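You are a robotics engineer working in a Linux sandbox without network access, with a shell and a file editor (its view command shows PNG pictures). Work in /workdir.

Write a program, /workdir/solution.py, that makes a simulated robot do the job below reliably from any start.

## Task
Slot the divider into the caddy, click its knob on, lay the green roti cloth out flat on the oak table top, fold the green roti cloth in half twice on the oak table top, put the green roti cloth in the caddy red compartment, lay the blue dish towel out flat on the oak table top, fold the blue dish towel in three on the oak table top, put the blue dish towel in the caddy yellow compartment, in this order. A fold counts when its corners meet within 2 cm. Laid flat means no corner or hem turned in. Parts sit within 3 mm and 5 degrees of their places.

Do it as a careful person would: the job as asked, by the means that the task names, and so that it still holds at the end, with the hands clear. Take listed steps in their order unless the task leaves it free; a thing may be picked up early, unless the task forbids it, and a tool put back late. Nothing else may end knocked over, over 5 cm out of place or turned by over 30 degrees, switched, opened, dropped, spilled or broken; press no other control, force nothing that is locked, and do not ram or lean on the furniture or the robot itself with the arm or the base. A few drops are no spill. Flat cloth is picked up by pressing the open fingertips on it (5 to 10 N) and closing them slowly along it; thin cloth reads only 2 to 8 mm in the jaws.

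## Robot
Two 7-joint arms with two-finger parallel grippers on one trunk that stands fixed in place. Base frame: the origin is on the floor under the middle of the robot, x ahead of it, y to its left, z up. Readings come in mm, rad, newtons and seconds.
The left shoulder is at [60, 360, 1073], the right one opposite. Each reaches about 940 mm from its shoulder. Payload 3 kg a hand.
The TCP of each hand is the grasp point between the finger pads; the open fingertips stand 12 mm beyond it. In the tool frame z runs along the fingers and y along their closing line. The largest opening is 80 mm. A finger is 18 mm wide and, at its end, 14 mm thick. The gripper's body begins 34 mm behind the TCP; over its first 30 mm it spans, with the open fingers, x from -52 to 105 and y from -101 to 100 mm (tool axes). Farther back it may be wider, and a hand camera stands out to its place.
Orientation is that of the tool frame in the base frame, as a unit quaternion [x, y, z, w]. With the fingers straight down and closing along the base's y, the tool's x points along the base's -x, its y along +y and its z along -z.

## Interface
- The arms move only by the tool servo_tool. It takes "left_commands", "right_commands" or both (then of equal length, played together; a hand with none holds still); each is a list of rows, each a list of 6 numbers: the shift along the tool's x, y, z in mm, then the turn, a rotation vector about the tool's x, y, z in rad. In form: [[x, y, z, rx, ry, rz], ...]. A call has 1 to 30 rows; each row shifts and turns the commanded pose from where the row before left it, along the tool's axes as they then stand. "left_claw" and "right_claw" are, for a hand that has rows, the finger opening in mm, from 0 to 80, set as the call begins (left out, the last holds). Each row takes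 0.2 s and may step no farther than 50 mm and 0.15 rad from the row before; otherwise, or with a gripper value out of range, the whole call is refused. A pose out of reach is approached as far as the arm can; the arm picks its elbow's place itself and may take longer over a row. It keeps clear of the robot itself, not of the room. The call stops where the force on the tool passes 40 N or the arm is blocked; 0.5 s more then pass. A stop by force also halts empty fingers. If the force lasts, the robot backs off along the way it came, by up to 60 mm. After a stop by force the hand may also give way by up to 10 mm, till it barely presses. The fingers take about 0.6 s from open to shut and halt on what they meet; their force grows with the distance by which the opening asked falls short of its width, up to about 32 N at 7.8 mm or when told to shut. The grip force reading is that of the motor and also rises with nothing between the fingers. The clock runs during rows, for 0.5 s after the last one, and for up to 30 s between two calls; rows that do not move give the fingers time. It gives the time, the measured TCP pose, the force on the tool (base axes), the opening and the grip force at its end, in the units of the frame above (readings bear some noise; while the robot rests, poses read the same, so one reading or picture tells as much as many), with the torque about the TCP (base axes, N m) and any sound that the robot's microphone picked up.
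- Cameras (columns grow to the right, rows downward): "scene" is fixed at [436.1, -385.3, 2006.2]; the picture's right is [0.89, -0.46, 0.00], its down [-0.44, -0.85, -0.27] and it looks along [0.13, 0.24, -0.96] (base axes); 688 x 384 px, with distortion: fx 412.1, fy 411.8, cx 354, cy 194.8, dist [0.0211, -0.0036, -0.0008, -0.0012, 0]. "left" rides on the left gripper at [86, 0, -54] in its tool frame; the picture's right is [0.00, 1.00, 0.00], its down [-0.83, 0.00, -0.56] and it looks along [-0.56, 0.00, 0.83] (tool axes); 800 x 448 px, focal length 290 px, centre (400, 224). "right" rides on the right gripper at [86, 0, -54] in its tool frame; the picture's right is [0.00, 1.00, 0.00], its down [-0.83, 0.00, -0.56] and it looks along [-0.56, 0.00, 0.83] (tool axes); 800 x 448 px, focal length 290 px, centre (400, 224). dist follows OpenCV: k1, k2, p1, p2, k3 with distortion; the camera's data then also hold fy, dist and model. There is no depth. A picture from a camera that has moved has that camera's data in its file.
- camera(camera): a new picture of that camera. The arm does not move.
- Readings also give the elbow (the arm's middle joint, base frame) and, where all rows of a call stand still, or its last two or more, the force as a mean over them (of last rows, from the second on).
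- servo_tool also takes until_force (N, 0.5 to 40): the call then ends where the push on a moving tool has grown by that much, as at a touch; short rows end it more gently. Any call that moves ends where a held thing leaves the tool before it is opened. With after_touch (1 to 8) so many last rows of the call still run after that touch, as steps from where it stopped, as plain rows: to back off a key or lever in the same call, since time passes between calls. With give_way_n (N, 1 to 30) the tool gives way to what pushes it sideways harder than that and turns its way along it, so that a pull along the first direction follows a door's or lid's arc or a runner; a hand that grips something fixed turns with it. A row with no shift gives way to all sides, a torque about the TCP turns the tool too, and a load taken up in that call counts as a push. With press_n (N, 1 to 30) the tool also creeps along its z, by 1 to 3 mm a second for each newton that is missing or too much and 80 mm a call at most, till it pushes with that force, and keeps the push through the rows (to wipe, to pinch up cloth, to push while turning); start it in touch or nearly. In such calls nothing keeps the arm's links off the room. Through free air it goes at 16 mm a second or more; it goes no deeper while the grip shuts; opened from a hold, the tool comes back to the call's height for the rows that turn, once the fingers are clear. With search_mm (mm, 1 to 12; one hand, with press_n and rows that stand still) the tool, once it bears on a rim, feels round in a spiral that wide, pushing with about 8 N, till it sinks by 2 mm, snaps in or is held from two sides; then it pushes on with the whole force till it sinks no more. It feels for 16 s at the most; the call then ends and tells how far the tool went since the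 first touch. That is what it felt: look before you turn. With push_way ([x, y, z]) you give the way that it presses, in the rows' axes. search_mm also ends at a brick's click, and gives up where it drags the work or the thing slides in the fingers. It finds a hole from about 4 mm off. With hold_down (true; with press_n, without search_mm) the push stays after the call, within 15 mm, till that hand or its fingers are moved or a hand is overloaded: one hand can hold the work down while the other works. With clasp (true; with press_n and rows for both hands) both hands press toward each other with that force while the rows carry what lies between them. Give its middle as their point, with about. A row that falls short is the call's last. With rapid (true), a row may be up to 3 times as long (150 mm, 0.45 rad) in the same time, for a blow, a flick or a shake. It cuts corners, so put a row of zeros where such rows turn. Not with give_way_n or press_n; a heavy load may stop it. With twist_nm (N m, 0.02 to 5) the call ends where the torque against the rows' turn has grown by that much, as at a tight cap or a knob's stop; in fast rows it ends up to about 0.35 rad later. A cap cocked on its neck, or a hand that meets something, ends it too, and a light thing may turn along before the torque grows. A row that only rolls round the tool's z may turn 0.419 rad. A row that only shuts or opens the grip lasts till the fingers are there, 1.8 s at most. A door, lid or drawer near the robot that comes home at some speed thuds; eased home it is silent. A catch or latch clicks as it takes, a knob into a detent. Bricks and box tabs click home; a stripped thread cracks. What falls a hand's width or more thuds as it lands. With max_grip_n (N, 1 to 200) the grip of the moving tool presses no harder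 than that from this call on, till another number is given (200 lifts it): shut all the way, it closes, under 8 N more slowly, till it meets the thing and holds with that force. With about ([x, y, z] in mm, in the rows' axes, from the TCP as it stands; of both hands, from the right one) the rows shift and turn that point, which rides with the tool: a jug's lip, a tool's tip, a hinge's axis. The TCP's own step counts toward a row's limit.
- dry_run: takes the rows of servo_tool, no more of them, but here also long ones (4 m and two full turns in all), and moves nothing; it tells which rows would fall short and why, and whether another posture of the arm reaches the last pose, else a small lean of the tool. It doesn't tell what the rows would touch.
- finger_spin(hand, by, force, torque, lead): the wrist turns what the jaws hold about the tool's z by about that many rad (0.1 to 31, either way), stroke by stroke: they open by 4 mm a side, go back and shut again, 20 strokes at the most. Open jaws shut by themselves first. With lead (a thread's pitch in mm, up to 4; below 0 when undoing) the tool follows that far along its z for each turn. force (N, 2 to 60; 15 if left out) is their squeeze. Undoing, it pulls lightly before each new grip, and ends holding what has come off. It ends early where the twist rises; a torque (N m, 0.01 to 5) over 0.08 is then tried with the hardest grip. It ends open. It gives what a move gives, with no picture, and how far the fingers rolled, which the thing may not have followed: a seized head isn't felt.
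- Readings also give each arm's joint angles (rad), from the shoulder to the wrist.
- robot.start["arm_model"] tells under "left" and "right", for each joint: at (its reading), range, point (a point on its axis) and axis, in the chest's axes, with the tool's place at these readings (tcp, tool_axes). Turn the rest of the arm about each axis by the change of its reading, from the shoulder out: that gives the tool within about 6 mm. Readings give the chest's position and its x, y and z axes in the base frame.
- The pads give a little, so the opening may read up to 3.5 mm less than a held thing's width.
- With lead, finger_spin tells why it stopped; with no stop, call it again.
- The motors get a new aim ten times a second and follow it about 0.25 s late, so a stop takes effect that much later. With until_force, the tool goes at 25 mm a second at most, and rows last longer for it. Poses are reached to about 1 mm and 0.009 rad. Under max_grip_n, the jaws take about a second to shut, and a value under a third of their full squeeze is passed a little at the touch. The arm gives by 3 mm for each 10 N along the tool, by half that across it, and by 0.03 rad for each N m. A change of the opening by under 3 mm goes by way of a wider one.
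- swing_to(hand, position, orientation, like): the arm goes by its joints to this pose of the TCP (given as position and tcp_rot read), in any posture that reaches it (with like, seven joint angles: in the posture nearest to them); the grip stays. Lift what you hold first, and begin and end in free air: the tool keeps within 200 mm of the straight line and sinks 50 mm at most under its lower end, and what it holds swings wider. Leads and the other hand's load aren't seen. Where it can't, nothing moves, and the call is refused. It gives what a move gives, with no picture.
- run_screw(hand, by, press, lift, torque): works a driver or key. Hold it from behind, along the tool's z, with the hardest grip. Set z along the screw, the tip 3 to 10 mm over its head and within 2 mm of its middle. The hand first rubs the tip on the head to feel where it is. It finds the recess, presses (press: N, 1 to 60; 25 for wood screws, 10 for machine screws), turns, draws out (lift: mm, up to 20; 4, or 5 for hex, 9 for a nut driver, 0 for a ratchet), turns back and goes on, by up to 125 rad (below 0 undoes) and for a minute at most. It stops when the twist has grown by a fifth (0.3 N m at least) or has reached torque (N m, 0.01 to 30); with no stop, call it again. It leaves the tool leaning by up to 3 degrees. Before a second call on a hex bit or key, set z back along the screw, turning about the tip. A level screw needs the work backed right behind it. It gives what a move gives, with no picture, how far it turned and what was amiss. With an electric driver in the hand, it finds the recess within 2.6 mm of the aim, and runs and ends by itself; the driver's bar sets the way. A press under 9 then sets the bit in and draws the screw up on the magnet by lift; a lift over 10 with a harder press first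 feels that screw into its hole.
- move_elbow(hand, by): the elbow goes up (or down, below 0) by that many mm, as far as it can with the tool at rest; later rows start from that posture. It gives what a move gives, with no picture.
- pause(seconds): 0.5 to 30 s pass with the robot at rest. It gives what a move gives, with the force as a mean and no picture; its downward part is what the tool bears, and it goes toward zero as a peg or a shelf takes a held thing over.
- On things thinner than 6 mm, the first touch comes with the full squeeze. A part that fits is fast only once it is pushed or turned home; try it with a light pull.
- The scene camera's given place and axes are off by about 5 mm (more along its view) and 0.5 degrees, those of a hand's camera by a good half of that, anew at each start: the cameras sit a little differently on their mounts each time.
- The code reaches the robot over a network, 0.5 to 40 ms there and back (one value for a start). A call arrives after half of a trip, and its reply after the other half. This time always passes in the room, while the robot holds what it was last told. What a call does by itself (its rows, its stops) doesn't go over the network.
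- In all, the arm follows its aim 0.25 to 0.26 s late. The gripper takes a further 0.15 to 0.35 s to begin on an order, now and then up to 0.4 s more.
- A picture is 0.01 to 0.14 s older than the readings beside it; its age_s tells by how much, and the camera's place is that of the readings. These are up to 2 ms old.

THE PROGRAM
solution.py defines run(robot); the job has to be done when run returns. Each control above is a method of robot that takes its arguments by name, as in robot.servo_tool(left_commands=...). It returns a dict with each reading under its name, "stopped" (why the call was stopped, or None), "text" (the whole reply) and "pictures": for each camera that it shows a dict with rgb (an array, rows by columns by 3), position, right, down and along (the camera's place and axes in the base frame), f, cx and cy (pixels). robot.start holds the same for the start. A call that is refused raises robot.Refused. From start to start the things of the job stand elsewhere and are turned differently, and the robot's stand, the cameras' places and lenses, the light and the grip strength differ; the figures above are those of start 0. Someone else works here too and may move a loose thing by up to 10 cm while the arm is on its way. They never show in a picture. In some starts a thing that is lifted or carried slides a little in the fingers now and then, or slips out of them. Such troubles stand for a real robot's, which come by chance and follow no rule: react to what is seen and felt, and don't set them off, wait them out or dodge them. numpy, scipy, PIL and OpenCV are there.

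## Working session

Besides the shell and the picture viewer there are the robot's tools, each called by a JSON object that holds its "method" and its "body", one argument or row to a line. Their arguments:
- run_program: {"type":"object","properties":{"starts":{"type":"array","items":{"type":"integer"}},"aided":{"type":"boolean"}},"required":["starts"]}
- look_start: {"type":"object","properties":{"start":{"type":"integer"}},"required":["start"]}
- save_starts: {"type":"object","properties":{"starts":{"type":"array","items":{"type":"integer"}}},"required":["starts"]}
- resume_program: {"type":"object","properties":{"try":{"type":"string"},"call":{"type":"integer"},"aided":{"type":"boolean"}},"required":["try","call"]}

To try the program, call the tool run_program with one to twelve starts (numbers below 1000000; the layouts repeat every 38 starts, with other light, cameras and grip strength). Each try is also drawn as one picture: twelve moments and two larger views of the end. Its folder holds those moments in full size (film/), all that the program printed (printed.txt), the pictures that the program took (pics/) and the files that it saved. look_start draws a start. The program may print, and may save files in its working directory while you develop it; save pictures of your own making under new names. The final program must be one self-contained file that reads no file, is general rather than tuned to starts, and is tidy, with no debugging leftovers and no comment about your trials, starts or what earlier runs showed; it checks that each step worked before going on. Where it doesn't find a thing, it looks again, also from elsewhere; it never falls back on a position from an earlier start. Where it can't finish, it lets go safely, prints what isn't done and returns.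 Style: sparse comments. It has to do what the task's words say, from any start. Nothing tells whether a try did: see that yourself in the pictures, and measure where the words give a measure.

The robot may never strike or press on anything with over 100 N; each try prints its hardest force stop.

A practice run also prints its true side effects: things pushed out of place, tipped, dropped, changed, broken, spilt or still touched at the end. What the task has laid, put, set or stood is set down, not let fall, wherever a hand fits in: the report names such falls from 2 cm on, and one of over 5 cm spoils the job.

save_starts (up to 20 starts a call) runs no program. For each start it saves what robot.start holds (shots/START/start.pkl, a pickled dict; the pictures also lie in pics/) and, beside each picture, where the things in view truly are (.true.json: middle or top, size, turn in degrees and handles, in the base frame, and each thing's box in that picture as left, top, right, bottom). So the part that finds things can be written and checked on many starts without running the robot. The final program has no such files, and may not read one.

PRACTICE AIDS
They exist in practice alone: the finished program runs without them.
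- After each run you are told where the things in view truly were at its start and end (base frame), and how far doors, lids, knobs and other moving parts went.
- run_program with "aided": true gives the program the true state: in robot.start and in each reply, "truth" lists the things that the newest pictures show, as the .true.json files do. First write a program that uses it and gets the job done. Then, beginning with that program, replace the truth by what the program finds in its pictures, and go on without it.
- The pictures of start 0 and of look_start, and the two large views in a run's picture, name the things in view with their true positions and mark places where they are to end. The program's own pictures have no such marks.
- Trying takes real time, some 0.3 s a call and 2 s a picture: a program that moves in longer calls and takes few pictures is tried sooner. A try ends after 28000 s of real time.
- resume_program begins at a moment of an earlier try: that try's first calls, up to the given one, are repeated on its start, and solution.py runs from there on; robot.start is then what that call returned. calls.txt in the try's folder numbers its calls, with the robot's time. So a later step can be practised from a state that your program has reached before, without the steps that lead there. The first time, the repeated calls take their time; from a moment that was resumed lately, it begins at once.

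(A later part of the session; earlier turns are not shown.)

```bash
cd /workdir && cat dev/p0_core.py
```

```text
import math

import cv2
import numpy as np
from scipy import ndimage, optimize
from scipy.spatial.transform import Rotation as Rot

HANDS = ('left', 'right')
OTHER = {'left': 'right', 'right': 'left'}
UP = np.array([0.0, 0.0, 1.0])
DOWN = np.diag([-1.0, 1.0, -1.0])
CAMERA_AT = np.array([86.0, 0.0, -54.0])
TIP = 12.0
STRETCH = 708.0


class Trouble(Exception):
    pass


def vec(*a):
    return np.array(a, float)


def at(p, z):
    return vec(p[0], p[1], z)


def norm(v):
    return float(np.linalg.norm(v))


def unit(v):
    return np.asarray(v, float) / (norm(v) + 1e-12)


def heading(v):
    return math.atan2(v[1], v[0])


def way(a):
    return vec(math.cos(a), math.sin(a))


def perp(v):
    return vec(-v[1], v[0])


def wrap(a, period=2 * math.pi):
    return (a + period / 2) % period - period / 2


def turn(axis, angle):
    return Rot.from_rotvec(unit(axis) * angle).as_matrix()


def tool(yaw=0.0, lean=0.0, toward=None):
    """Fingers down, camera looking toward yaw; the fingers then lean to that heading or to `toward`."""
    t = yaw if toward is None else toward
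    return turn(vec(math.sin(t), -math.cos(t), 0), lean) @ turn(UP, yaw) @ DOWN


def yaw_of(R):
    M = R @ DOWN
    return math.atan2(M[1, 0] - M[0, 1], M[0, 0] + M[1, 1])


def disc(r):
    return cv2.getStructuringElement(cv2.MORPH_ELLIPSE, (2 * int(r) + 1,) * 2)


def morph(mask, op, r):
    return cv2.morphologyEx(mask.astype(np.uint8), op, disc(r)) > 0


def blur(img, sigma):
    return cv2.GaussianBlur(img.astype(np.float32), (0, 0), sigma)


class View:
    """A hand camera's picture, with the camera's pose corrected by its mount error."""

    def __init__(self, pic, tcp, width, mount):
        self.rgb = pic['rgb']
        self.f, self.centre = pic['f'], vec(pic['cx'], pic['cy']) - 0.5
        self.told = np.array(pic['position'], float), np.array([pic['right'], pic['down'], pic['along']], float).T
        self.tcp, self.width = tcp, width
        self.remount(mount)

    def remount(self, mount):
        p, A = self.told
        self.origin, self.axes = p + A @ mount[:3], A @ Rot.from_rotvec(mount[3:6]).as_matrix()

    def project(self, P):
        c = (np.asarray(P, float) - self.origin) @ self.axes
        return np.where(c[..., 2:] > 5, self.centre + self.f * c[..., :2] / np.maximum(c[..., 2:], 5), -1e4)

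    def ray(self, uv):
        q = (np.asarray(uv, float) - self.centre) / self.f
        return np.concatenate([q, np.ones_like(q[..., :1])], -1) @ self.axes.T

    def hit(self, uv, z):
        d = self.ray(uv)
        return self.origin + d * (z - self.origin[2]) / np.minimum(d[..., 2:], -1e-3)

    def clear(self, uv):
        """Pixels inside the picture that the fingers do not cover."""
        h, w = self.rgb.shape[:2]
        u, v = uv[..., 0], uv[..., 1]
        side = np.abs(u - self.centre[0])
        free = (v < 290) | (side < 1.35 * self.width - 18) | (side > 1.5 * self.width + 62 + 0.9 * (v - 290))
        return free & (u > 1) & (u < w - 2) & (v > 1) & (v < h - 2)

    def plan(self, lo, hi, z, cell=1.0):
        """The picture laid on the level z: columns run along x from lo, rows along y."""
        X, Y = np.meshgrid(np.arange(lo[0], hi[0], cell), np.arange(lo[1], hi[1], cell))
        uv = self.project(np.dstack([X, Y, np.full_like(X, z)])).astype(np.float32)
        return cv2.remap(self.rgb, uv, None, cv2.INTER_LINEAR), self.clear(uv)


class Arms:
    def __init__(self, robot):
        self.robot = robot
        self.read = robot.start
        self.aim = {h: self.pose(h) for h in HANDS}
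        self.mount = {h: np.zeros(6) for h in HANDS}
        chest = np.array(robot.start['chest position'], float)
        self.shoulder = {h: chest + robot.start['arm_model'][h]['point'][0] for h in HANDS}

    def pose(self, h):
        return np.array(self.read[h + '_position'], float), Rot.from_quat(self.read[h + '_tcp_rot']).as_matrix()

    def width(self, h):
        return self.read[h + '_width']

    def force(self, h):
        return np.array(self.read.get(h + '_mean force', self.read[h + '_ft_force']), float)

    def wrist(self, h, p, R):
        back = p - 207 * R[:, 2]
        out = back - self.shoulder[h]
        return back - 88 * unit(out - R[:, 2] * (out @ R[:, 2]))

    def spare(self, h, p, R):
        """How much reach is left at this pose."""
        d = norm(self.wrist(h, p, R) - self.shoulder[h])
        return min(STRETCH - d, d - 235)

    def roll(self, h, p, R):
        """The last joint's turn away from the middle of its range."""
        middle = -0.785 if h == 'left' else 0.785
        return wrap(yaw_of(R) - heading(p - self.shoulder[h]) - middle)

    def line(self, h, a, b, step=48.0, rows=1):
        (p, R), (q, S) = a, b
        swing = wrap(heading(q - self.shoulder[h]) - heading(p - self.shoulder[h]))
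        spin = self.roll(h, q, S) - self.roll(h, p, R) + swing
        leans = [Rot.from_matrix(M @ (turn(UP, yaw_of(M)) @ DOWN).T).as_rotvec() for M in (R, S)]
        n = max(rows, math.ceil(max(norm(q - p) / step, math.hypot(spin, norm(leans[1] - leans[0])) / 0.135)))
        return [(p + (q - p) * t, Rot.from_rotvec(leans[0] * (1 - t) + leans[1] * t).as_matrix()
                 @ turn(UP, yaw_of(R) + spin * t) @ DOWN) for t in np.arange(1, n + 1) / n]

    def route(self, stops, step=48.0):
        """Row-by-row poses through stops, each a dict of hand: pose; the hands keep pace."""
        now = {h: self.aim[h] for stop in stops for h in stop}
        paths = {h: [] for h in now}
        for stop in stops:
            goal = {**now, **stop}
            n = max(len(self.line(h, now[h], goal[h], step)) for h in now)
            for h in now:
                paths[h] += self.line(h, now[h], goal[h], step, n)
            now = goal
        return paths

    def rows(self, h, path):
        out = []
        for (p, R), (q, S) in zip([self.aim[h]] + path, path):
            out.append([float(v) for v in np.r_[R.T @ (q - p), Rot.from_matrix(R.T @ S).as_rotvec()]])
        return out

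    def play(self, paths, claw=None, **options):
        for k in range(0, len(next(iter(paths.values()))), 30):
            args = dict(options)
            for h, path in paths.items():
                args[h + '_commands'] = self.rows(h, path[k:k + 30])
                opening = claw.get(h) if isinstance(claw, dict) else claw
                if opening is not None and k == 0:
                    args[h + '_claw'] = float(opening)
            self.read = self.robot.servo_tool(**args)
            for h, path in paths.items():
                p, R = path[k:k + 30][-1]
                q, S = self.pose(h)
                if self.read['stopped'] or 'press_n' in options or norm(p - q) > 4:
                    p = q
                self.aim[h] = p, (R if Rot.from_matrix(R.T @ S).magnitude() < 0.025 else S)
            if self.read['stopped']:
                break
        return self.read['stopped']

    def move(self, *stops, step=48.0, **options):
        return self.play(self.route(stops, step), **options)

    def go(self, h, p, R=None, **options):
        return self.move({h: (np.array(p, float), self.aim[h][1] if R is None else R)}, **options)

    def shifted(self, hands, by):
        return {h: (self.aim[h][0] + by, self.aim[h][1]) for h in hands}

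    def hold(self, hands, rows=1, **options):
        return self.play({h: [self.aim[h]] * rows for h in hands}, **options)

    def look(self, h):
        pic = self.robot.camera(camera=h)['pictures'][h]
        return View(pic, self.pose(h), self.width(h), self.mount[h])
```

```bash
cd /workdir && cat dev/x_sheet.py dev/x_ops.py
```

```text
import time, pickle
LOG = open('log.txt', 'w')


def log(*a):
    print(*[np.round(x, 1).tolist() if isinstance(x, (np.ndarray, float)) else x for x in a], file=LOG, flush=True)


class Sheet:
    """The outline of a cloth on the table, with its hems."""

    def __init__(self, view, colour, lo, hi, z):
        self.lo = np.array(lo, float)
        img, seen = view.plan(lo, hi, z + 1)
        self.img = img
        L = np.log(img.astype(np.float32) + 4)
        warm, red = blur(L[..., 0] - L[..., 2], 0.8), blur(L[..., 0] - L[..., 1], 0.8)
        oak = seen & (warm > 0.3) & (warm < 0.85) & (red > 0.1) & (red < 0.42)
        warm -= np.median(warm[oak])
        red -= np.median(red[oak])
        dyes = {'green': seen & (red < -0.42) & (warm - red > -0.12), 'blue': seen & (warm < -0.85) & (warm - red < -0.35)}
        dyes = {k: morph(m, cv2.MORPH_OPEN, 1) for k, m in dyes.items()}
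        gap = {k: ndimage.distance_transform_edt(~m) if m.any() else np.full(m.shape, 999.0) for k, m in dyes.items()}
        mine = gap.pop(colour)
        mask = seen & (warm < -0.2) & (mine < 24) & (mine <= gap.popitem()[1])
        mask = ndimage.binary_fill_holes(morph(morph(mask, cv2.MORPH_CLOSE, 2), cv2.MORPH_OPEN, 2))
        labels, n = ndimage.label(mask)
        self.area = 0
        if not n:
            return
        self.mask = labels == 1 + np.argmax(np.bincount(labels.ravel())[1:])
        self.area = int(self.mask.sum())
        self.whole = not (morph(self.mask, cv2.MORPH_DILATE, 3) & ~seen).any()
        self.middle = self.lo + ndimage.center_of_mass(self.mask)[::-1]
        c = max(cv2.findContours(self.mask.astype(np.uint8), cv2.RETR_EXTERNAL, cv2.CHAIN_APPROX_NONE)[0], key=len)[::-1, 0]
        c = ndimage.gaussian_filter1d(c.astype(float), 1.5, axis=0, mode='wrap')
        c = np.vstack([c, c[:1]])
        s = np.r_[0, np.cumsum(np.linalg.norm(np.diff(c, axis=0), axis=1))]
        c = np.stack([np.interp(np.arange(0, s[-1]), s, c[:, k]) for k in (0, 1)], 1)
        self.rim = c + self.lo
        back, ahead = c - np.roll(c, 14, 0), np.roll(c, -14, 0) - c
        self.bend = wrap(np.arctan2(ahead[:, 1], ahead[:, 0]) - np.arctan2(back[:, 1], back[:, 0]))
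        t = np.roll(c, -6, 0) - np.roll(c, 6, 0)
        self.along = t / (np.linalg.norm(t, axis=1, keepdims=True) + 1e-9)
        ink = blur(red if colour == 'green' else warm, 1.0)
        g = cv2.Sobel(ink, cv2.CV_32F, 1, 0) + 1j * cv2.Sobel(ink, cv2.CV_32F, 0, 1)
        weight = np.abs(g) ** 2 * morph(self.mask, cv2.MORPH_ERODE, 5)
        field = weight * np.exp(4j * np.angle(g))
        sigma = 8 if colour == 'green' else 12
        inside = (c + 8 * np.stack([-self.along[:, 1], self.along[:, 0]], 1))[:, ::-1].T
        re, im, tot = (ndimage.map_coordinates(blur(a, sigma), inside, order=1) for a in (field.real, field.imag, weight))
        self.skew = np.abs(wrap(np.arctan2(im, re) / 4 - np.arctan2(t[:, 1], t[:, 0]), math.pi / 2))
        peak = np.abs(self.bend) >= ndimage.maximum_filter1d(np.abs(self.bend), 25, mode='wrap')
        self.kinks = np.flatnonzero(peak & (np.abs(self.bend) > 0.62))
        self.tips = [k for k in self.kinks if self.bend[k] > 0.85]
        self.hems = self.find_hems()

    def squareness(self, k):
        n = len(self.rim)
        sides = [(k + d * np.arange(8, 30)) % n for d in (-1, 1)]
        angle = abs(wrap(heading(self.along[sides[1]].mean(0)) - heading(self.along[sides[0]].mean(0))))
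        skew = np.mean([self.skew[s].mean() for s in sides])
        blunt = max(0.0, angle - self.bend[k])
        return math.exp(-((angle - math.pi / 2) / 0.45) ** 2 - (skew / 0.28) ** 2 - (blunt / 0.4) ** 2)

    def find_hems(self):
        n = len(self.rim)
        good = ndimage.median_filter(self.skew, 25, mode='wrap') < 0.24
        for k in self.tips:
            for d in (-1, 1):
                if good[(k + 14 * d) % n]:
                    good[(k + d * np.arange(15)) % n] = True
        good[self.kinks] = False
        if good.all():
            return []
        first = int(np.argmin(good))
        labels, _ = ndimage.label(np.roll(good, -first))
        return [((s.start + first - 1) % n, s.stop - s.start + 1) for s, in ndimage.find_objects(labels) if s.stop - s.start > 50]

    def draw(self, name, marks=()):
        im = np.ascontiguousarray(np.clip(self.img[:, :, ::-1] * 1.4, 0, 255).astype(np.uint8))
        pt = lambda p: tuple(int(round(v)) for v in p[:2] - self.lo)
        n = len(self.rim)
        for k0, m in self.hems:
            cv2.polylines(im, [np.int32(self.rim[(k0 + np.arange(m)) % n] - self.lo - 3 * np.stack([-self.along[:, 1], self.along[:, 0]], 1)[(k0 + np.arange(m)) % n])], False, (0, 255, 255), 1)
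        for k in self.tips:
            q = self.squareness(k)
            cv2.circle(im, pt(self.rim[k]), int(2 + 8 * q), (0, 0, 255), 1)
        for p in marks:
            cv2.circle(im, pt(p), 4, (255, 0, 255), -1)
        cv2.imwrite(name + '.png', np.ascontiguousarray(im.transpose(1, 0, 2)[::-1, ::-1]))


class Exp:
    def __init__(self, robot):
        self.a = Arms(robot)
        self.robot = robot
        T = {t['name']: t for t in robot.start['truth']}
        self.tc = np.array(T['oak table top']['top'][:2])
        self.z = 730.0
        self.n = 0

    def say(self, tag):
        r = self.a.read
        log(tag, 't', r['clock'], [l for l in r['text'].split('\n') if not l.startswith(('left_', 'right_', 'chest', 'clock')) and 'joints allow' not in l],
            *[(h[0], r[h + '_position'], r[h + '_ft_force'], r[h + '_width']) for h in HANDS])

    def survey(self, colour, xy):
        a = self.a
        for k in range(3):
            R = tool(0, -0.35)
            p = at(xy, self.z + 430) - R @ CAMERA_AT
            while a.spare('left', p, R) < 0:
                p[:2] -= 10 * unit(p[:2] - a.shoulder['left'][:2])
            park = {'right': (vec(450, -330, 980), tool(0.8))}
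            a.move({h: (at(a.aim[h][0], max(860, a.aim[h][0][2])), a.aim[h][1]) for h in HANDS}, {'left': (p, R), **park}, claw=80)
            v = a.look('left')
            s = Sheet(v, colour, self.tc + vec(-338, -135), self.tc + vec(338, 545), self.z)
            if s.whole:
                break
            xy = s.middle
        self.n += 1
        pickle.dump((v.__dict__, colour, self.tc), open('v%02d.pkl' % self.n, 'wb'))
        return s

    def pinch(self, grips, opening):
        a = self.a
        over = lambda dz: {h: (at(p, self.z + TIP + dz), R) for h, (p, R) in grips.items()}
        a.move(over(130), over(45), over(8), claw=opening)
        a.move(over(-6), step=14, until_force=3)
        self.say('touch')
        a.hold(grips, 2, press_n=7)
        a.hold(grips, 6, claw=0, press_n=7)
        self.say('pinch')
        ok = all(0.6 < a.width(h) < 12 for h in grips)
        print('w', [a.width(h) for h in grips], end=' ')
        if not ok:
            a.hold(grips, 2, claw=opening)
        return ok

    def lay(self, hands, start, along, hang, span=0.0):
        a = self.a
        def stop(d, z):
            out = {}
            for h in hands:
                side = 1 if h == 'left' else -1
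                out[h] = (at(start + along * d + vec(0, side * span / 2), self.z + TIP + z), tool(-side * math.pi / 2) if span else a.aim[h][1])
            return out
        a.move(stop(-15, hang + 45), step=35)
        if span:
            a.move({h: (a.aim[h][0] + vec(0, 55 if h == 'left' else -55, 0), a.aim[h][1]) for h in hands}, step=10, until_force=2.5)
            self.say('stretch')
            was, span = span, norm(a.pose('left')[0] - a.pose('right')[0]) - 6
            print('span', round(was), round(span), end=' ')
            a.move(stop(-15, hang + 45), stop(25, hang + 45), stop(-45, hang + 45), stop(25, hang + 45), stop(-15, hang + 45))
        a.hold(hands, 2)
        self.robot.camera(camera='scene')
        arc = [stop(15 + (hang + 5) * math.sin(t) ** 1.35, 6 + (hang - 12) * math.cos(t) ** 1.35) for t in np.linspace(0, math.pi / 2, 14)[:-1]]
        a.move(*arc, stop(hang + 25, 6))
        self.say('laid')
        a.hold(hands, 2, claw=40)

    def assign(self, pts, dirs):
        a = self.a
        for hs in (HANDS, HANDS[::-1]):
            grips = {h: (p, tool(heading(d))) for h, p, d in zip(hs, pts, dirs)}
            gap = grips['left'][0] - grips['right'][0]
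            if gap[1] < -20 or norm(gap) < 135 + 70 * abs(unit(gap)[0]) or min(a.spare(h, at(p, 742), R) for h, (p, R) in grips.items()) < 0:
                continue
            if min(p[1] for p in pts) < self.tc[1] - 60:
                continue
            return grips

    def corner_grip(self, s, k):
        inward = unit(s.rim[(k + 20) % len(s.rim)] + s.rim[k - 20] - 2 * s.rim[k])
        return s.rim[k] + 20 * inward, inward
```

```bash
cd /workdir && cat dev/x5.py dev/x6.py dev/x_id.py dev/mos.py dev/summ.py; cat dev/x3.py; cat dev/x_base.py
```

```text
    def pinch(self, grips, opening):
        a = self.a
        over = lambda dz: {h: (at(p, self.z + TIP + dz), R) for h, (p, R) in grips.items()}
        a.move(over(130), over(45), over(8), claw=opening)
        a.move(over(-6), step=14, until_force=3)
        self.say('touch')
        a.hold(grips, 2, press_n=7)
        a.hold(grips, 6, claw=0, press_n=7)
        self.say('pinch')
        ok = all(0.6 < a.width(h) < 12 for h in grips)
        print('w', [a.width(h) for h in grips], end=' ')
        if not ok:
            a.hold(grips, 2, claw=opening)
        return ok

    def lay(self, hands, start, along, hang, span=0.0):
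        a = self.a
        def stop(d, z):
            out = {}
            for h in hands:
                side = 1 if h == 'left' else -1
                out[h] = (at(start + along * d + vec(0, side * span / 2), self.z + TIP + z), tool(-side * math.pi / 2) if span else a.aim[h][1])
            return out
        a.move(stop(-15, hang + 45), step=35)
        if span:
            a.move({h: (a.aim[h][0] + vec(0, 55 if h == 'left' else -55, 0), a.aim[h][1]) for h in hands}, step=10, until_force=2.5)
            self.say('stretch')
            was, span = span, norm(a.pose('left')[0] - a.pose('right')[0]) - 6
            print('span', round(was), round(span), end=' ')
            a.move(stop(-15, hang + 45), stop(25, hang + 45), stop(-45, hang + 45), stop(25, hang + 45), stop(-15, hang + 45))
        a.hold(hands, 2)
        self.robot.camera(camera='scene')
        arc = [stop(15 + (hang + 5) * math.sin(t) ** 1.35, 6 + (hang - 12) * math.cos(t) ** 1.35) for t in np.linspace(0, math.pi / 2, 14)[:-1]]
        a.move(*arc, stop(hang + 25, 6))
        self.say('laid')
        a.hold(hands, 2, claw=40)

    def assign(self, pts, dirs):
        a = self.a
        for hs in (HANDS, HANDS[::-1]):
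            grips = {h: (p, tool(heading(d))) for h, p, d in zip(hs, pts, dirs)}
            gap = grips['left'][0] - grips['right'][0]
            if gap[1] < -20 or norm(gap) < 135 + 70 * abs(unit(gap)[0]) or min(a.spare(h, at(p, 742), R) for h, (p, R) in grips.items()) < 0:
                continue
            if min(p[1] for p in pts) < self.tc[1] - 60:
                continue
            return grips

    def corner_grip(self, s, k):
        inward = unit(s.rim[(k + 20) % len(s.rim)] + s.rim[k - 20] - 2 * s.rim[k])
        return s.rim[k] + 20 * inward, inward

    def run(self, colour, xy, size, tries, variant):
        a = self.a
        opening, inset = ((44, 16), (24, 24))[variant]
        for k in range(tries):
            s = self.survey(colour, xy)
            n = len(s.rim)
            xy = s.middle
            box = cv2.minAreaRect(s.rim.astype(np.float32))
            log('survey', self.n, colour, 'area', s.area, 'box', np.array(box[1]), 'hems', s.hems, 'tips', [(int(k), round(s.squareness(k), 2)) for k in s.tips])
            print('|', s.area // 1000, np.int32(box[1]), end=' ')
            if k == tries - 1 or (s.area > 0.96 * box[1][0] * box[1][1] and s.area > 60000):
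                s.draw('s%02d' % self.n)
                return s
            options = []
            for k0, m in s.hems:
                if m < 170:
                    continue
                ends = [(k0 + 18) % n, (k0 + m - 18) % n]
                pts = [s.rim[e] + inset * perp(s.along[e]) for e in ends]
                grips = self.assign(pts, [s.along[(ends[0] + 5) % n], -s.along[(ends[1] - 5) % n]])
                if grips:
                    options.append((1000 + m + sum(60 * s.squareness(e % n) for e in (k0, k0 + m)), grips, norm(pts[0] - pts[1]), size[0] if m > size[0] + 15 else size[1], 'hem'))
            for k0, m in s.hems:
                for end, d in ((k0, 1), (k0 + m, -1)):
                    q = s.squareness(end % n)
                    e = (end + d * min(m - 12, 100)) % n
                    p = s.rim[e] + inset * perp(s.along[e])
                    far = max(s.tips, key=lambda k: norm(s.rim[k] - s.rim[end % n]))
                    pa, inward = self.corner_grip(s, far)
                    t = s.along[e] * np.sign(s.along[e] @ (pa - p))
                    grips = self.assign([p, pa], [t, inward])
                    if grips and norm(pa - p) > 220 and k:
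                        options.append((300 * q + min(m, 112) + norm(s.rim[far] - s.rim[end % n]), grips, norm(pa - p), size[0] * 0.9, 'skew'))
            if options:
                _, grips, span, hang, kind = max(options, key=lambda o: o[0])
                print(kind, end=' ')
                s.draw('s%02d' % self.n, [p for p, R in grips.values()])
                if not self.pinch(grips, opening):
                    continue
                a.move(a.shifted(HANDS, UP * (hang + 30)), step=35)
                start = self.tc + vec(-320, -15 + max(span + 30, 250) / 2)
                self.lay(HANDS, start, vec(1, 0), hang - 15, span - 10)
                xy = start + vec(hang / 2, 0)
            else:
                far = lambda k: norm(s.rim[k] - s.middle)
                ks = sorted(s.tips, key=lambda k: -(s.squareness(k) + far(k) / 200))
                for k in ks:
                    p, inward = self.corner_grip(s, k)
                    R = min((tool(heading(inward) + d) for d in (0, math.pi)), key=lambda R: abs(a.roll('left', at(p, 742), R)))
                    if a.spare('left', at(p, 742), R) > 0:
                        break
                print('one', end=' ')
                s.draw('s%02d' % self.n, [p])
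                if not self.pinch({'left': (p, R)}, 40):
                    continue
                hang = math.hypot(*size) - 30
                a.move(a.shifted(['left'], UP * (hang + 30)), step=35)
                start = self.tc + vec(-190, -20)
                self.lay(['left'], start, vec(0, 1), hang - 10)
                xy = start + vec(0, hang / 2)


def run(robot):
    e = Exp(robot)
    a = e.a
    t0 = time.time()
    sid = start_id(robot)
    if sid in (0, 2, 3, 4, 5, 8):
        e.run('green', e.tc + vec(-190, 370), (275, 275), 5, sid in (3, 4, 5))
    else:
        g = [t for t in robot.start['truth'] if t['name'].startswith('green')][0]['centre']
        a.move({'left': (at(g, 900), tool(0)), 'right': (vec(400, -600, 1000), tool(0))})
        e.pinch({'left': (np.array(g[:2]), tool(0))}, 70)
        a.move(a.shifted(['left'], UP * 330), {'left': (at(e.tc + vec(-220, -230), 1060), tool(-0.7))}, {'left': (at(e.tc + vec(-220, -230), 830), tool(-0.7))})
        a.hold(['left'], 2, claw=80)
        a.move({'left': (vec(500, 200, 1050), tool(0))})
        e.run('blue', e.tc + vec(80, 280), (280, 400), 5, sid in (21, 22, 30))
    print('real', round(time.time() - t0))

class Shim:
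    def __init__(self, robot):
        self._r = robot
        self.start = dict(robot.pause(seconds=0.5))
        self.start['arm_model'] = {'left': {'point': [[60, 360, 0]]}, 'right': {'point': [[60, -360, 0]]}}
        self.start['truth'] = robot.camera(camera='scene')['truth']

    def __getattr__(self, k):
        return getattr(self._r, k)


def run(robot):
    print(list(robot.start.keys()))
    robot = Shim(robot)
    e = Exp(robot)
    a = e.a
    s = e.survey('blue', e.tc + vec(-130, 170))
    box = cv2.boxPoints(cv2.minAreaRect(s.rim.astype(np.float32)))
    box = box[np.argsort(box[:, 0])]
    near, far = box[:2][np.argsort(box[:2, 1])], box[2:][np.argsort(box[2:, 1])]
    print(near, far)
    # side views of both long edges
    for p in (near[1], far[1]):
        a.move({'left': (at(p + vec(0, 60), 830), tool(-math.pi / 2, 0.3))}, {'left': (at(p + vec(0, 60), 790), tool(-math.pi / 2, 0.3))})
        a.look('left')
    grips = {'right': (far[0] + vec(-16, 18), tool(math.pi / 2)), 'left': (far[1] + vec(-16, -18), tool(-math.pi / 2))}
    e.pinch(grips, 44)
    a.look('left')
    a.move(a.shifted(HANDS, vec(-150, 0, 330)), step=35)
    a.look('left')
    a.hold(HANDS, 5)
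    span = norm(a.pose('left')[0] - a.pose('right')[0])
    start, hang = e.tc + vec(-320, 170), 215
    stop = lambda d, z: {h: (at(start + vec(d, side * span / 2), 742 + z), tool(-side * math.pi / 2)) for h, side in zip(HANDS, (1, -1))}
    arc = [stop(15 + (hang + 5) * math.sin(t) ** 1.35, 6 + (hang - 12) * math.cos(t) ** 1.35) for t in np.linspace(0, math.pi / 2, 14)[:-1]]
    a.move(stop(-15, hang + 45), *arc, stop(hang + 25, 6))
    a.look('left')
    a.hold(HANDS, 2, claw=40)
    a.look('left')
    a.move(a.shifted(HANDS, vec(0, 0, 40)))
    a.look('left')
    s = e.survey('blue', e.tc + vec(-180, 170))
    print(cv2.minAreaRect(s.rim.astype(np.float32)))

_L = [[632, 234, 447, -739], [479, 260, 546, -227], [661, 210, 606, -345], [568, 182, 643, -244], [474, 237, 655, -244], [602, 311, 600, -262], [525, 254, 522, -256], [501, 351, 641, -168], [526, 280, 485, -203], [524, 336, 526, -116], [592, 278, 389, -621], [502, 198, 339, -674], [580, 278, 387, -623], [502, 211, 474, -262], [539, 314, 388, -622], [440, 282, 668, -172], [570, 238, 594, -223], [622, 308, 649, -188], [483, 367, 566, -134], [617, 233, 614, -296], [502, 232, 366, -647], [559, 191, 610, -287], [648, 251, 575, -196], [653, 241, 504, -180], [502, 311, 577, -207], [479, 344, 584, -160], [606, 243, 512, -191], [489, 232, 515, -252], [592, 238, 340, -672], [599, 322, 571, -213], [628, 247, 477, -218], [479, 275, 628, -260], [598, 202, 341, -672], [520, 392, 606, -133], [507, 355, 405, -599], [525, 289, 541, -158], [533, 218, 364, -650], [472, 211, 636, -270]]


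def start_id(robot):
    s = robot.start
    return int(np.argmin(np.abs(np.array(_L) - (s["left_position"][:2] + s["right_position"][:2])).sum(1)))

import sys, cv2, numpy as np
# usage: mos.py out cols scale files...
out, cols, sc = sys.argv[1], int(sys.argv[2]), float(sys.argv[3])
ims=[]
for f in sys.argv[4:]:
    crop=None
    if '@' in f: f,c=f.split('@'); crop=list(map(int,c.split(',')))
    im=cv2.imread(f)
    if crop: im=im[crop[1]:crop[3],crop[0]:crop[2]]
    im=cv2.resize(im,None,fx=sc,fy=sc,interpolation=cv2.INTER_AREA if sc<1 else cv2.INTER_CUBIC)
    cv2.putText(im,f.split('/')[-1][:-4],(3,12),0,0.4,(0,255,255),1)
    ims.append(im)
H=max(i.shape[0] for i in ims);W=max(i.shape[1] for i in ims)
ims=[cv2.copyMakeBorder(i,0,H-i.shape[0],0,W-i.shape[1],0) for i in ims]
while len(ims)%cols: ims.append(ims[0]*0)
cv2.imwrite(out,np.vstack([np.hstack(ims[k:k+cols]) for k in range(0,len(ims),cols)]))
import pickle, json, numpy as np, cv2
ims=[]
for s in range(38):
    st=pickle.load(open(f'shots/{s}/start.pkl','rb'))
    T={}
    for c in ['scene','left','right']:
        for t in json.load(open(f'shots/{s}/pics/000_{c}.true.json'))['things']:
            T.setdefault(t['name'],t)
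    def g(n,*ks): return [T[n].get(k) for k in ks] if n in T else None
    print(s,'tab',g('oak table top','top','size','yaw'),'caddy',g('linen caddy','centre','size','yaw'),'div',g('caddy divider','centre','size','yaw'),'knob',g('divider knob','centre','size'),'G',g('green roti cloth','centre'),'B',g('blue dish towel','centre'), 'R',g('caddy red compartment','top','size'),'Y',g('caddy yellow compartment','top','size'), [n for n in T if n not in ('oak table top','linen caddy','caddy divider','divider knob','green roti cloth','blue dish towel','caddy red compartment','caddy yellow compartment')])
    im=st['pictures']['scene']['rgb'][:,:,::-1].copy()
    cv2.putText(im,str(s),(5,25),0,0.9,(0,255,255),2)
    ims.append(im)
while len(ims)%9: ims.append(ims[0]*0)
for k in range(0,len(ims),9):
    cv2.imwrite(f'view/sc{k//9}.png',np.vstack([np.hstack(ims[k+3*r:k+3*r+3]) for r in range(3)]))

def show(b, r, tag, h='right'):
    extra = [l for l in r['text'].split('\n') if not l.startswith(('left', 'right', 'chest', 'clock'))]
    print(tag, extra, 't', r['clock'], 'p', r[h + '_position'], r[h + '_tcp_rot'], 'F', r[h + '_ft_force'], 'M', r[h + '_moment'], 'w', r[h + '_width'], 'real %.0f' % (time.time() - T0))


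def tr(robot, cam, *names):
    rep = robot.camera(camera=cam)
    for t in rep['truth']:
        if t['name'] in names:
            print('   ', t)
    return {t['name']: t for t in rep['truth']}


def run(robot):
    global T0
    T0 = time.time()
    print('wall', T0)
    b = Bot(robot)
    h = 'right'
    b.go(h, [520, -250, 1050], tool(0))
    T = tr(robot, h)
    d = T['caddy divider']
    c = np.array(T['caddy yellow compartment']['top']) + vec(0, -89.5, 0)
    p = np.array(d['centre'])
    yaw = math.radians(d['yaw'] + 90)
    b.go(h, [p[0], p[1], 850], tool(yaw), claw=40)
    T = tr(robot, h, 'caddy divider', 'divider holder')
    p = np.array(T['caddy divider']['centre'])
    b.go(h, [p[0], p[1], 850], tool(yaw))
    r = b.go(h, [p[0], p[1], 776], step=30)
    show(b, r, 'at')
    r = b.go(h, [p[0], p[1], 776], claw=0)
    show(b, r, 'shut')
    tr(robot, h, 'caddy divider', 'divider holder')
    r = b.go(h, [p[0], p[1], 850], step=20)
    show(b, r, 'lift')
    tr(robot, h, 'caddy divider', 'divider holder')
    r = b.go(h, [c[0], c[1], 850], tool(0))
    r = b.go(h, [c[0], c[1], 826], tool(0), step=10)
    show(b, r, 'over')
    tr(robot, h, 'caddy divider', 'linen caddy')
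    r = b.go(h, [c[0], c[1], 770], until_force=8, step=10)
    show(b, r, 'down')
    tr(robot, h, 'caddy divider', 'linen caddy')
    r = b.go(h, b.cmd[h][0], claw=40)
    b.go(h, [c[0], c[1], 880])
    T = tr(robot, h, 'caddy divider', 'divider knob')
    peg = np.array(T['caddy divider']['centre'])
    k = np.array(d['centre'])
    b.go(h, [600, -150, 950])
    T = tr(robot, h, 'divider knob')
    k = np.array(T['divider knob']['centre'])
    b.go(h, [k[0], k[1], 850], claw=45)
    b.go(h, [k[0], k[1], 752], step=25)
    r = b.go(h, [k[0], k[1], 752], claw=0)
    show(b, r, 'knob')
    b.go(h, [k[0], k[1], 860])
    tr(robot, h, 'divider knob')
    b.go(h, [peg[0], peg[1], 860])
    r = b.go(h, [peg[0], peg[1], 828], step=10)
    show(b, r, 'over peg')
    tr(robot, h, 'divider knob', 'caddy divider')
    for f in (4, 10, 15):
        r = b.go(h, [peg[0], peg[1], 800], until_force=f, step=4)
        show(b, r, 'push %d' % f)
        tr(robot, h, 'divider knob')
    r = b.go(h, b.cmd[h][0], claw=50)
    b.go(h, [peg[0], peg[1], 880])
    tr(robot, h, 'divider knob', 'caddy divider')
import math
import time
import numpy as np
import cv2
from scipy.spatial.transform import Rotation as Rot

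DOWN = np.diag([-1.0, 1.0, -1.0])
UP = np.array([0.0, 0.0, 1.0])
CAM_AT = np.array([86.0, 0.0, -54.0])


def vec(*a):
    return np.array(a, float)


def unit(v):
    v = np.asarray(v, float)
    return v / (np.linalg.norm(v) + 1e-12)


def turn(axis, angle):
    return Rot.from_rotvec(unit(axis) * angle).as_matrix()


def tool(yaw=0.0, lean=0.0, toward=None):
    R = turn(UP, yaw) @ DOWN
    if lean:
        t = yaw if toward is None else toward
        R = turn(vec(math.sin(t), -math.cos(t), 0), lean) @ R
    return R


class Bot:
    def __init__(self, robot):
        self.r = robot
        self.cmd = {}
        self.note(robot.start)
        for h in ('left', 'right'):
            self.cmd[h] = self.pose(h)

    def note(self, rep):
        self.last = rep
        if 'left_position' in rep:
            self.st = rep
        return rep

    def pose(self, h):
        return np.array(self.st[h + '_position'], float), Rot.from_quat(self.st[h + '_tcp_rot']).as_matrix()

    def rows(self, h, path):
        p, R = self.cmd[h]
        out = []
        for q, S in path:
            out.append([float(v) for v in np.r_[R.T @ (q - p), Rot.from_matrix(R.T @ S).as_rotvec()]])
            p, R = q, S
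        return out

    def line(self, a, b, step=45, ang=0.14, n=None):
        w = Rot.from_matrix(a[1].T @ b[1]).as_rotvec()
        n = n or max(1, math.ceil(max(np.linalg.norm(b[0] - a[0]) / step, np.linalg.norm(w) / ang)))
        return [(a[0] + (b[0] - a[0]) * k / n, a[1] @ Rot.from_rotvec(w * k / n).as_matrix()) for k in range(1, n + 1)]

    def play(self, paths, claws=None, **kw):
        n = max(len(p) for p in paths.values())
        paths = {h: p + [p[-1]] * (n - len(p)) for h, p in paths.items()}
        for k in range(0, n, 30):
            args = dict(kw)
            for h, p in paths.items():
                args[h + '_commands'] = self.rows(h, p[k:k + 30])
                if claws and claws.get(h) is not None and k == 0:
                    args[h + '_claw'] = claws[h]
            rep = self.note(self.r.servo_tool(**args))
            for h, p in paths.items():
                self.cmd[h] = p[k:k + 30][-1]
                if rep['stopped'] or kw or np.linalg.norm(self.cmd[h][0] - self.pose(h)[0]) > 4:
                    self.cmd[h] = self.pose(h)
            if rep['stopped']:
                break
        return rep

    def go(self, h, p, R=None, claw=None, step=45, **kw):
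        R = self.cmd[h][1] if R is None else R
        return self.play({h: self.line(self.cmd[h], (np.array(p, float), R), step)}, {h: claw}, **kw)

    def pic(self, c):
        return self.r.camera(camera=c)['pictures'][c]

    def truth(self, rep=None):
        return {t['name']: t for t in (rep or self.r.start)['truth']}
```

View /workdir/start0/pics/000_scene.png

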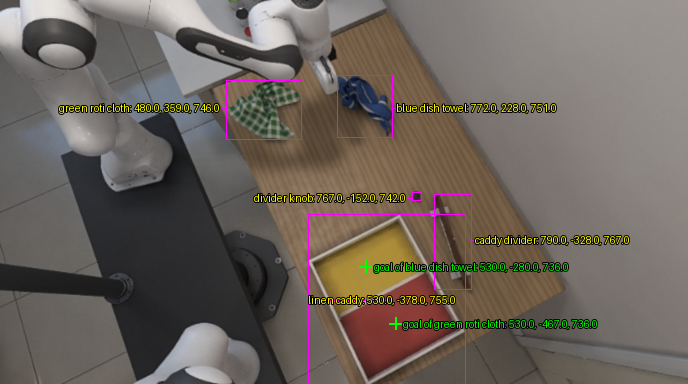

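```bash
cd /workdir && ls runs/008_start2 runs/008_start2/pics | head -80; ls runs/009_start36; ls view | head -100; cat shots/0/pics/*scene.true.json
```

```text
runs/008_start2:
calls.txt
film
film.png
log.txt
pics
printed.txt
s01.png
s02.png
s03.png
s04.png
s05.png
solution.py
v01.pkl
v02.pkl
v03.pkl
v04.pkl
v05.pkl

runs/008_start2/pics:
000_left.json
000_left.png
000_right.json
000_right.png
000_scene.json
000_scene.png
002_left.json
002_left.png
012_scene.json
012_scene.png
017_left.json
017_left.png
030_scene.json
030_scene.png
035_left.json
035_left.png
048_scene.json
048_scene.png
053_left.json
053_left.png
066_scene.json
066_scene.png
071_left.json
071_left.png
calls.txt
film
film.png
log.txt
pics
printed.txt
solution.py
v01.pkl
v02.pkl
a.png
b.png
sc0.png
sc1.png
sc2.png
sc3.png
sc4.png
{"time_s": 0.0, "things": [{"name": "caddy divider", "centre": [790.0, -328.0, 767.0], "size": [8.0, 292.0, 62.0], "yaw": -12.0, "tilt": 0, "foot_top_z": [736.0, 798.0], "box": [434, 194, 471, 289]}, {"name": "divider knob", "centre": [767.0, -152.0, 742.0], "size": [26.0, 26.0, 25.0], "yaw": -93.0, "tilt": 0, "foot_top_z": [730.0, 755.0], "box": [412, 192, 421, 200]}, {"name": "green roti cloth", "centre": [480.0, 359.0, 746.0], "corners": [[342.0, 411.0, 731.0], [449.0, 230.0, 749.0], [586.0, 332.0, 731.0], [523.0, 434.0, 744.0]], "top_z": 780.0, "box": [226, 80, 301, 139]}, {"name": "oak table top", "top": [680.0, -50.0, 730.0], "size": [1100.0, 680.0], "yaw": -90.0}, {"name": "caddy red compartment", "top": [530.0, -467.0, 736.0], "size": [185.0, 294.0], "yaw": -90.0}, {"name": "blue dish towel", "centre": [772.0, 228.0, 751.0], "corners": [[700.0, 330.0, 741.0], [783.0, 72.0, 738.0], [839.0, 142.0, 740.0], [730.0, 340.0, 755.0]], "top_z": 793.0, "box": [337, 75, 392, 137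]}, {"name": "caddy yellow compartment", "top": [530.0, -280.0, 736.0], "size": [169.0, 294.0], "yaw": -90.0}, {"name": "linen caddy", "centre": [530.0, -378.0, 755.0], "size": [380.0, 310.0, 50.0], "yaw": -90.0, "tilt": 0, "foot_top_z": [730.0, 780.0], "box": [308, 214, 465, 386]}]}
```

```bash
cd /workdir && python dev/mos.py view/a.png 5 0.55 runs/008_start2/s0*.png runs/008_start0/s0*.png runs/008_start36/s0*.png runs/008_start20/s0*.png; cat runs/008_start2/calls.txt | head -80
```

```text
1 2.0 s servo_tool
2 2.0 s camera
3 4.8 s servo_tool
4 6.1 s servo_tool
5 7.0 s servo_tool
6 9.1 s servo_tool
7 12.1 s servo_tool
8 14.4 s servo_tool
9 15.3 s servo_tool
10 15.4 s camera
11 19.5 s servo_tool
12 21.1 s servo_tool
13 23.6 s servo_tool
14 23.6 s camera
15 28.6 s servo_tool
16 29.7 s servo_tool
17 30.7 s servo_tool
18 34.2 s servo_tool
19 36.3 s servo_tool
20 38.1 s servo_tool
21 40.2 s servo_tool
22 42.2 s servo_tool
23 43.1 s servo_tool
24 43.1 s camera
25 46.7 s servo_tool
26 48.3 s servo_tool
27 51.9 s servo_tool
28 51.9 s camera
29 56.2 s servo_tool
30 57.5 s servo_tool
31 58.5 s servo_tool
32 61.0 s servo_tool
33 63.1 s servo_tool
34 66.0 s servo_tool
35 67.7 s servo_tool
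36 69.7 s servo_tool
37 71.3 s servo_tool
38 71.4 s camera
39 75.0 s servo_tool
40 76.3 s servo_tool
41 79.8 s servo_tool
42 79.9 s camera
43 84.4 s servo_tool
44 85.6 s servo_tool
45 86.5 s servo_tool
46 89.2 s servo_tool
47 91.6 s servo_tool
48 92.9 s servo_tool
49 94.1 s servo_tool
50 96.8 s servo_tool
51 97.8 s servo_tool
52 97.8 s camera
53 102.1 s servo_tool
54 103.6 s servo_tool
55 107.2 s servo_tool
56 107.2 s camera
```

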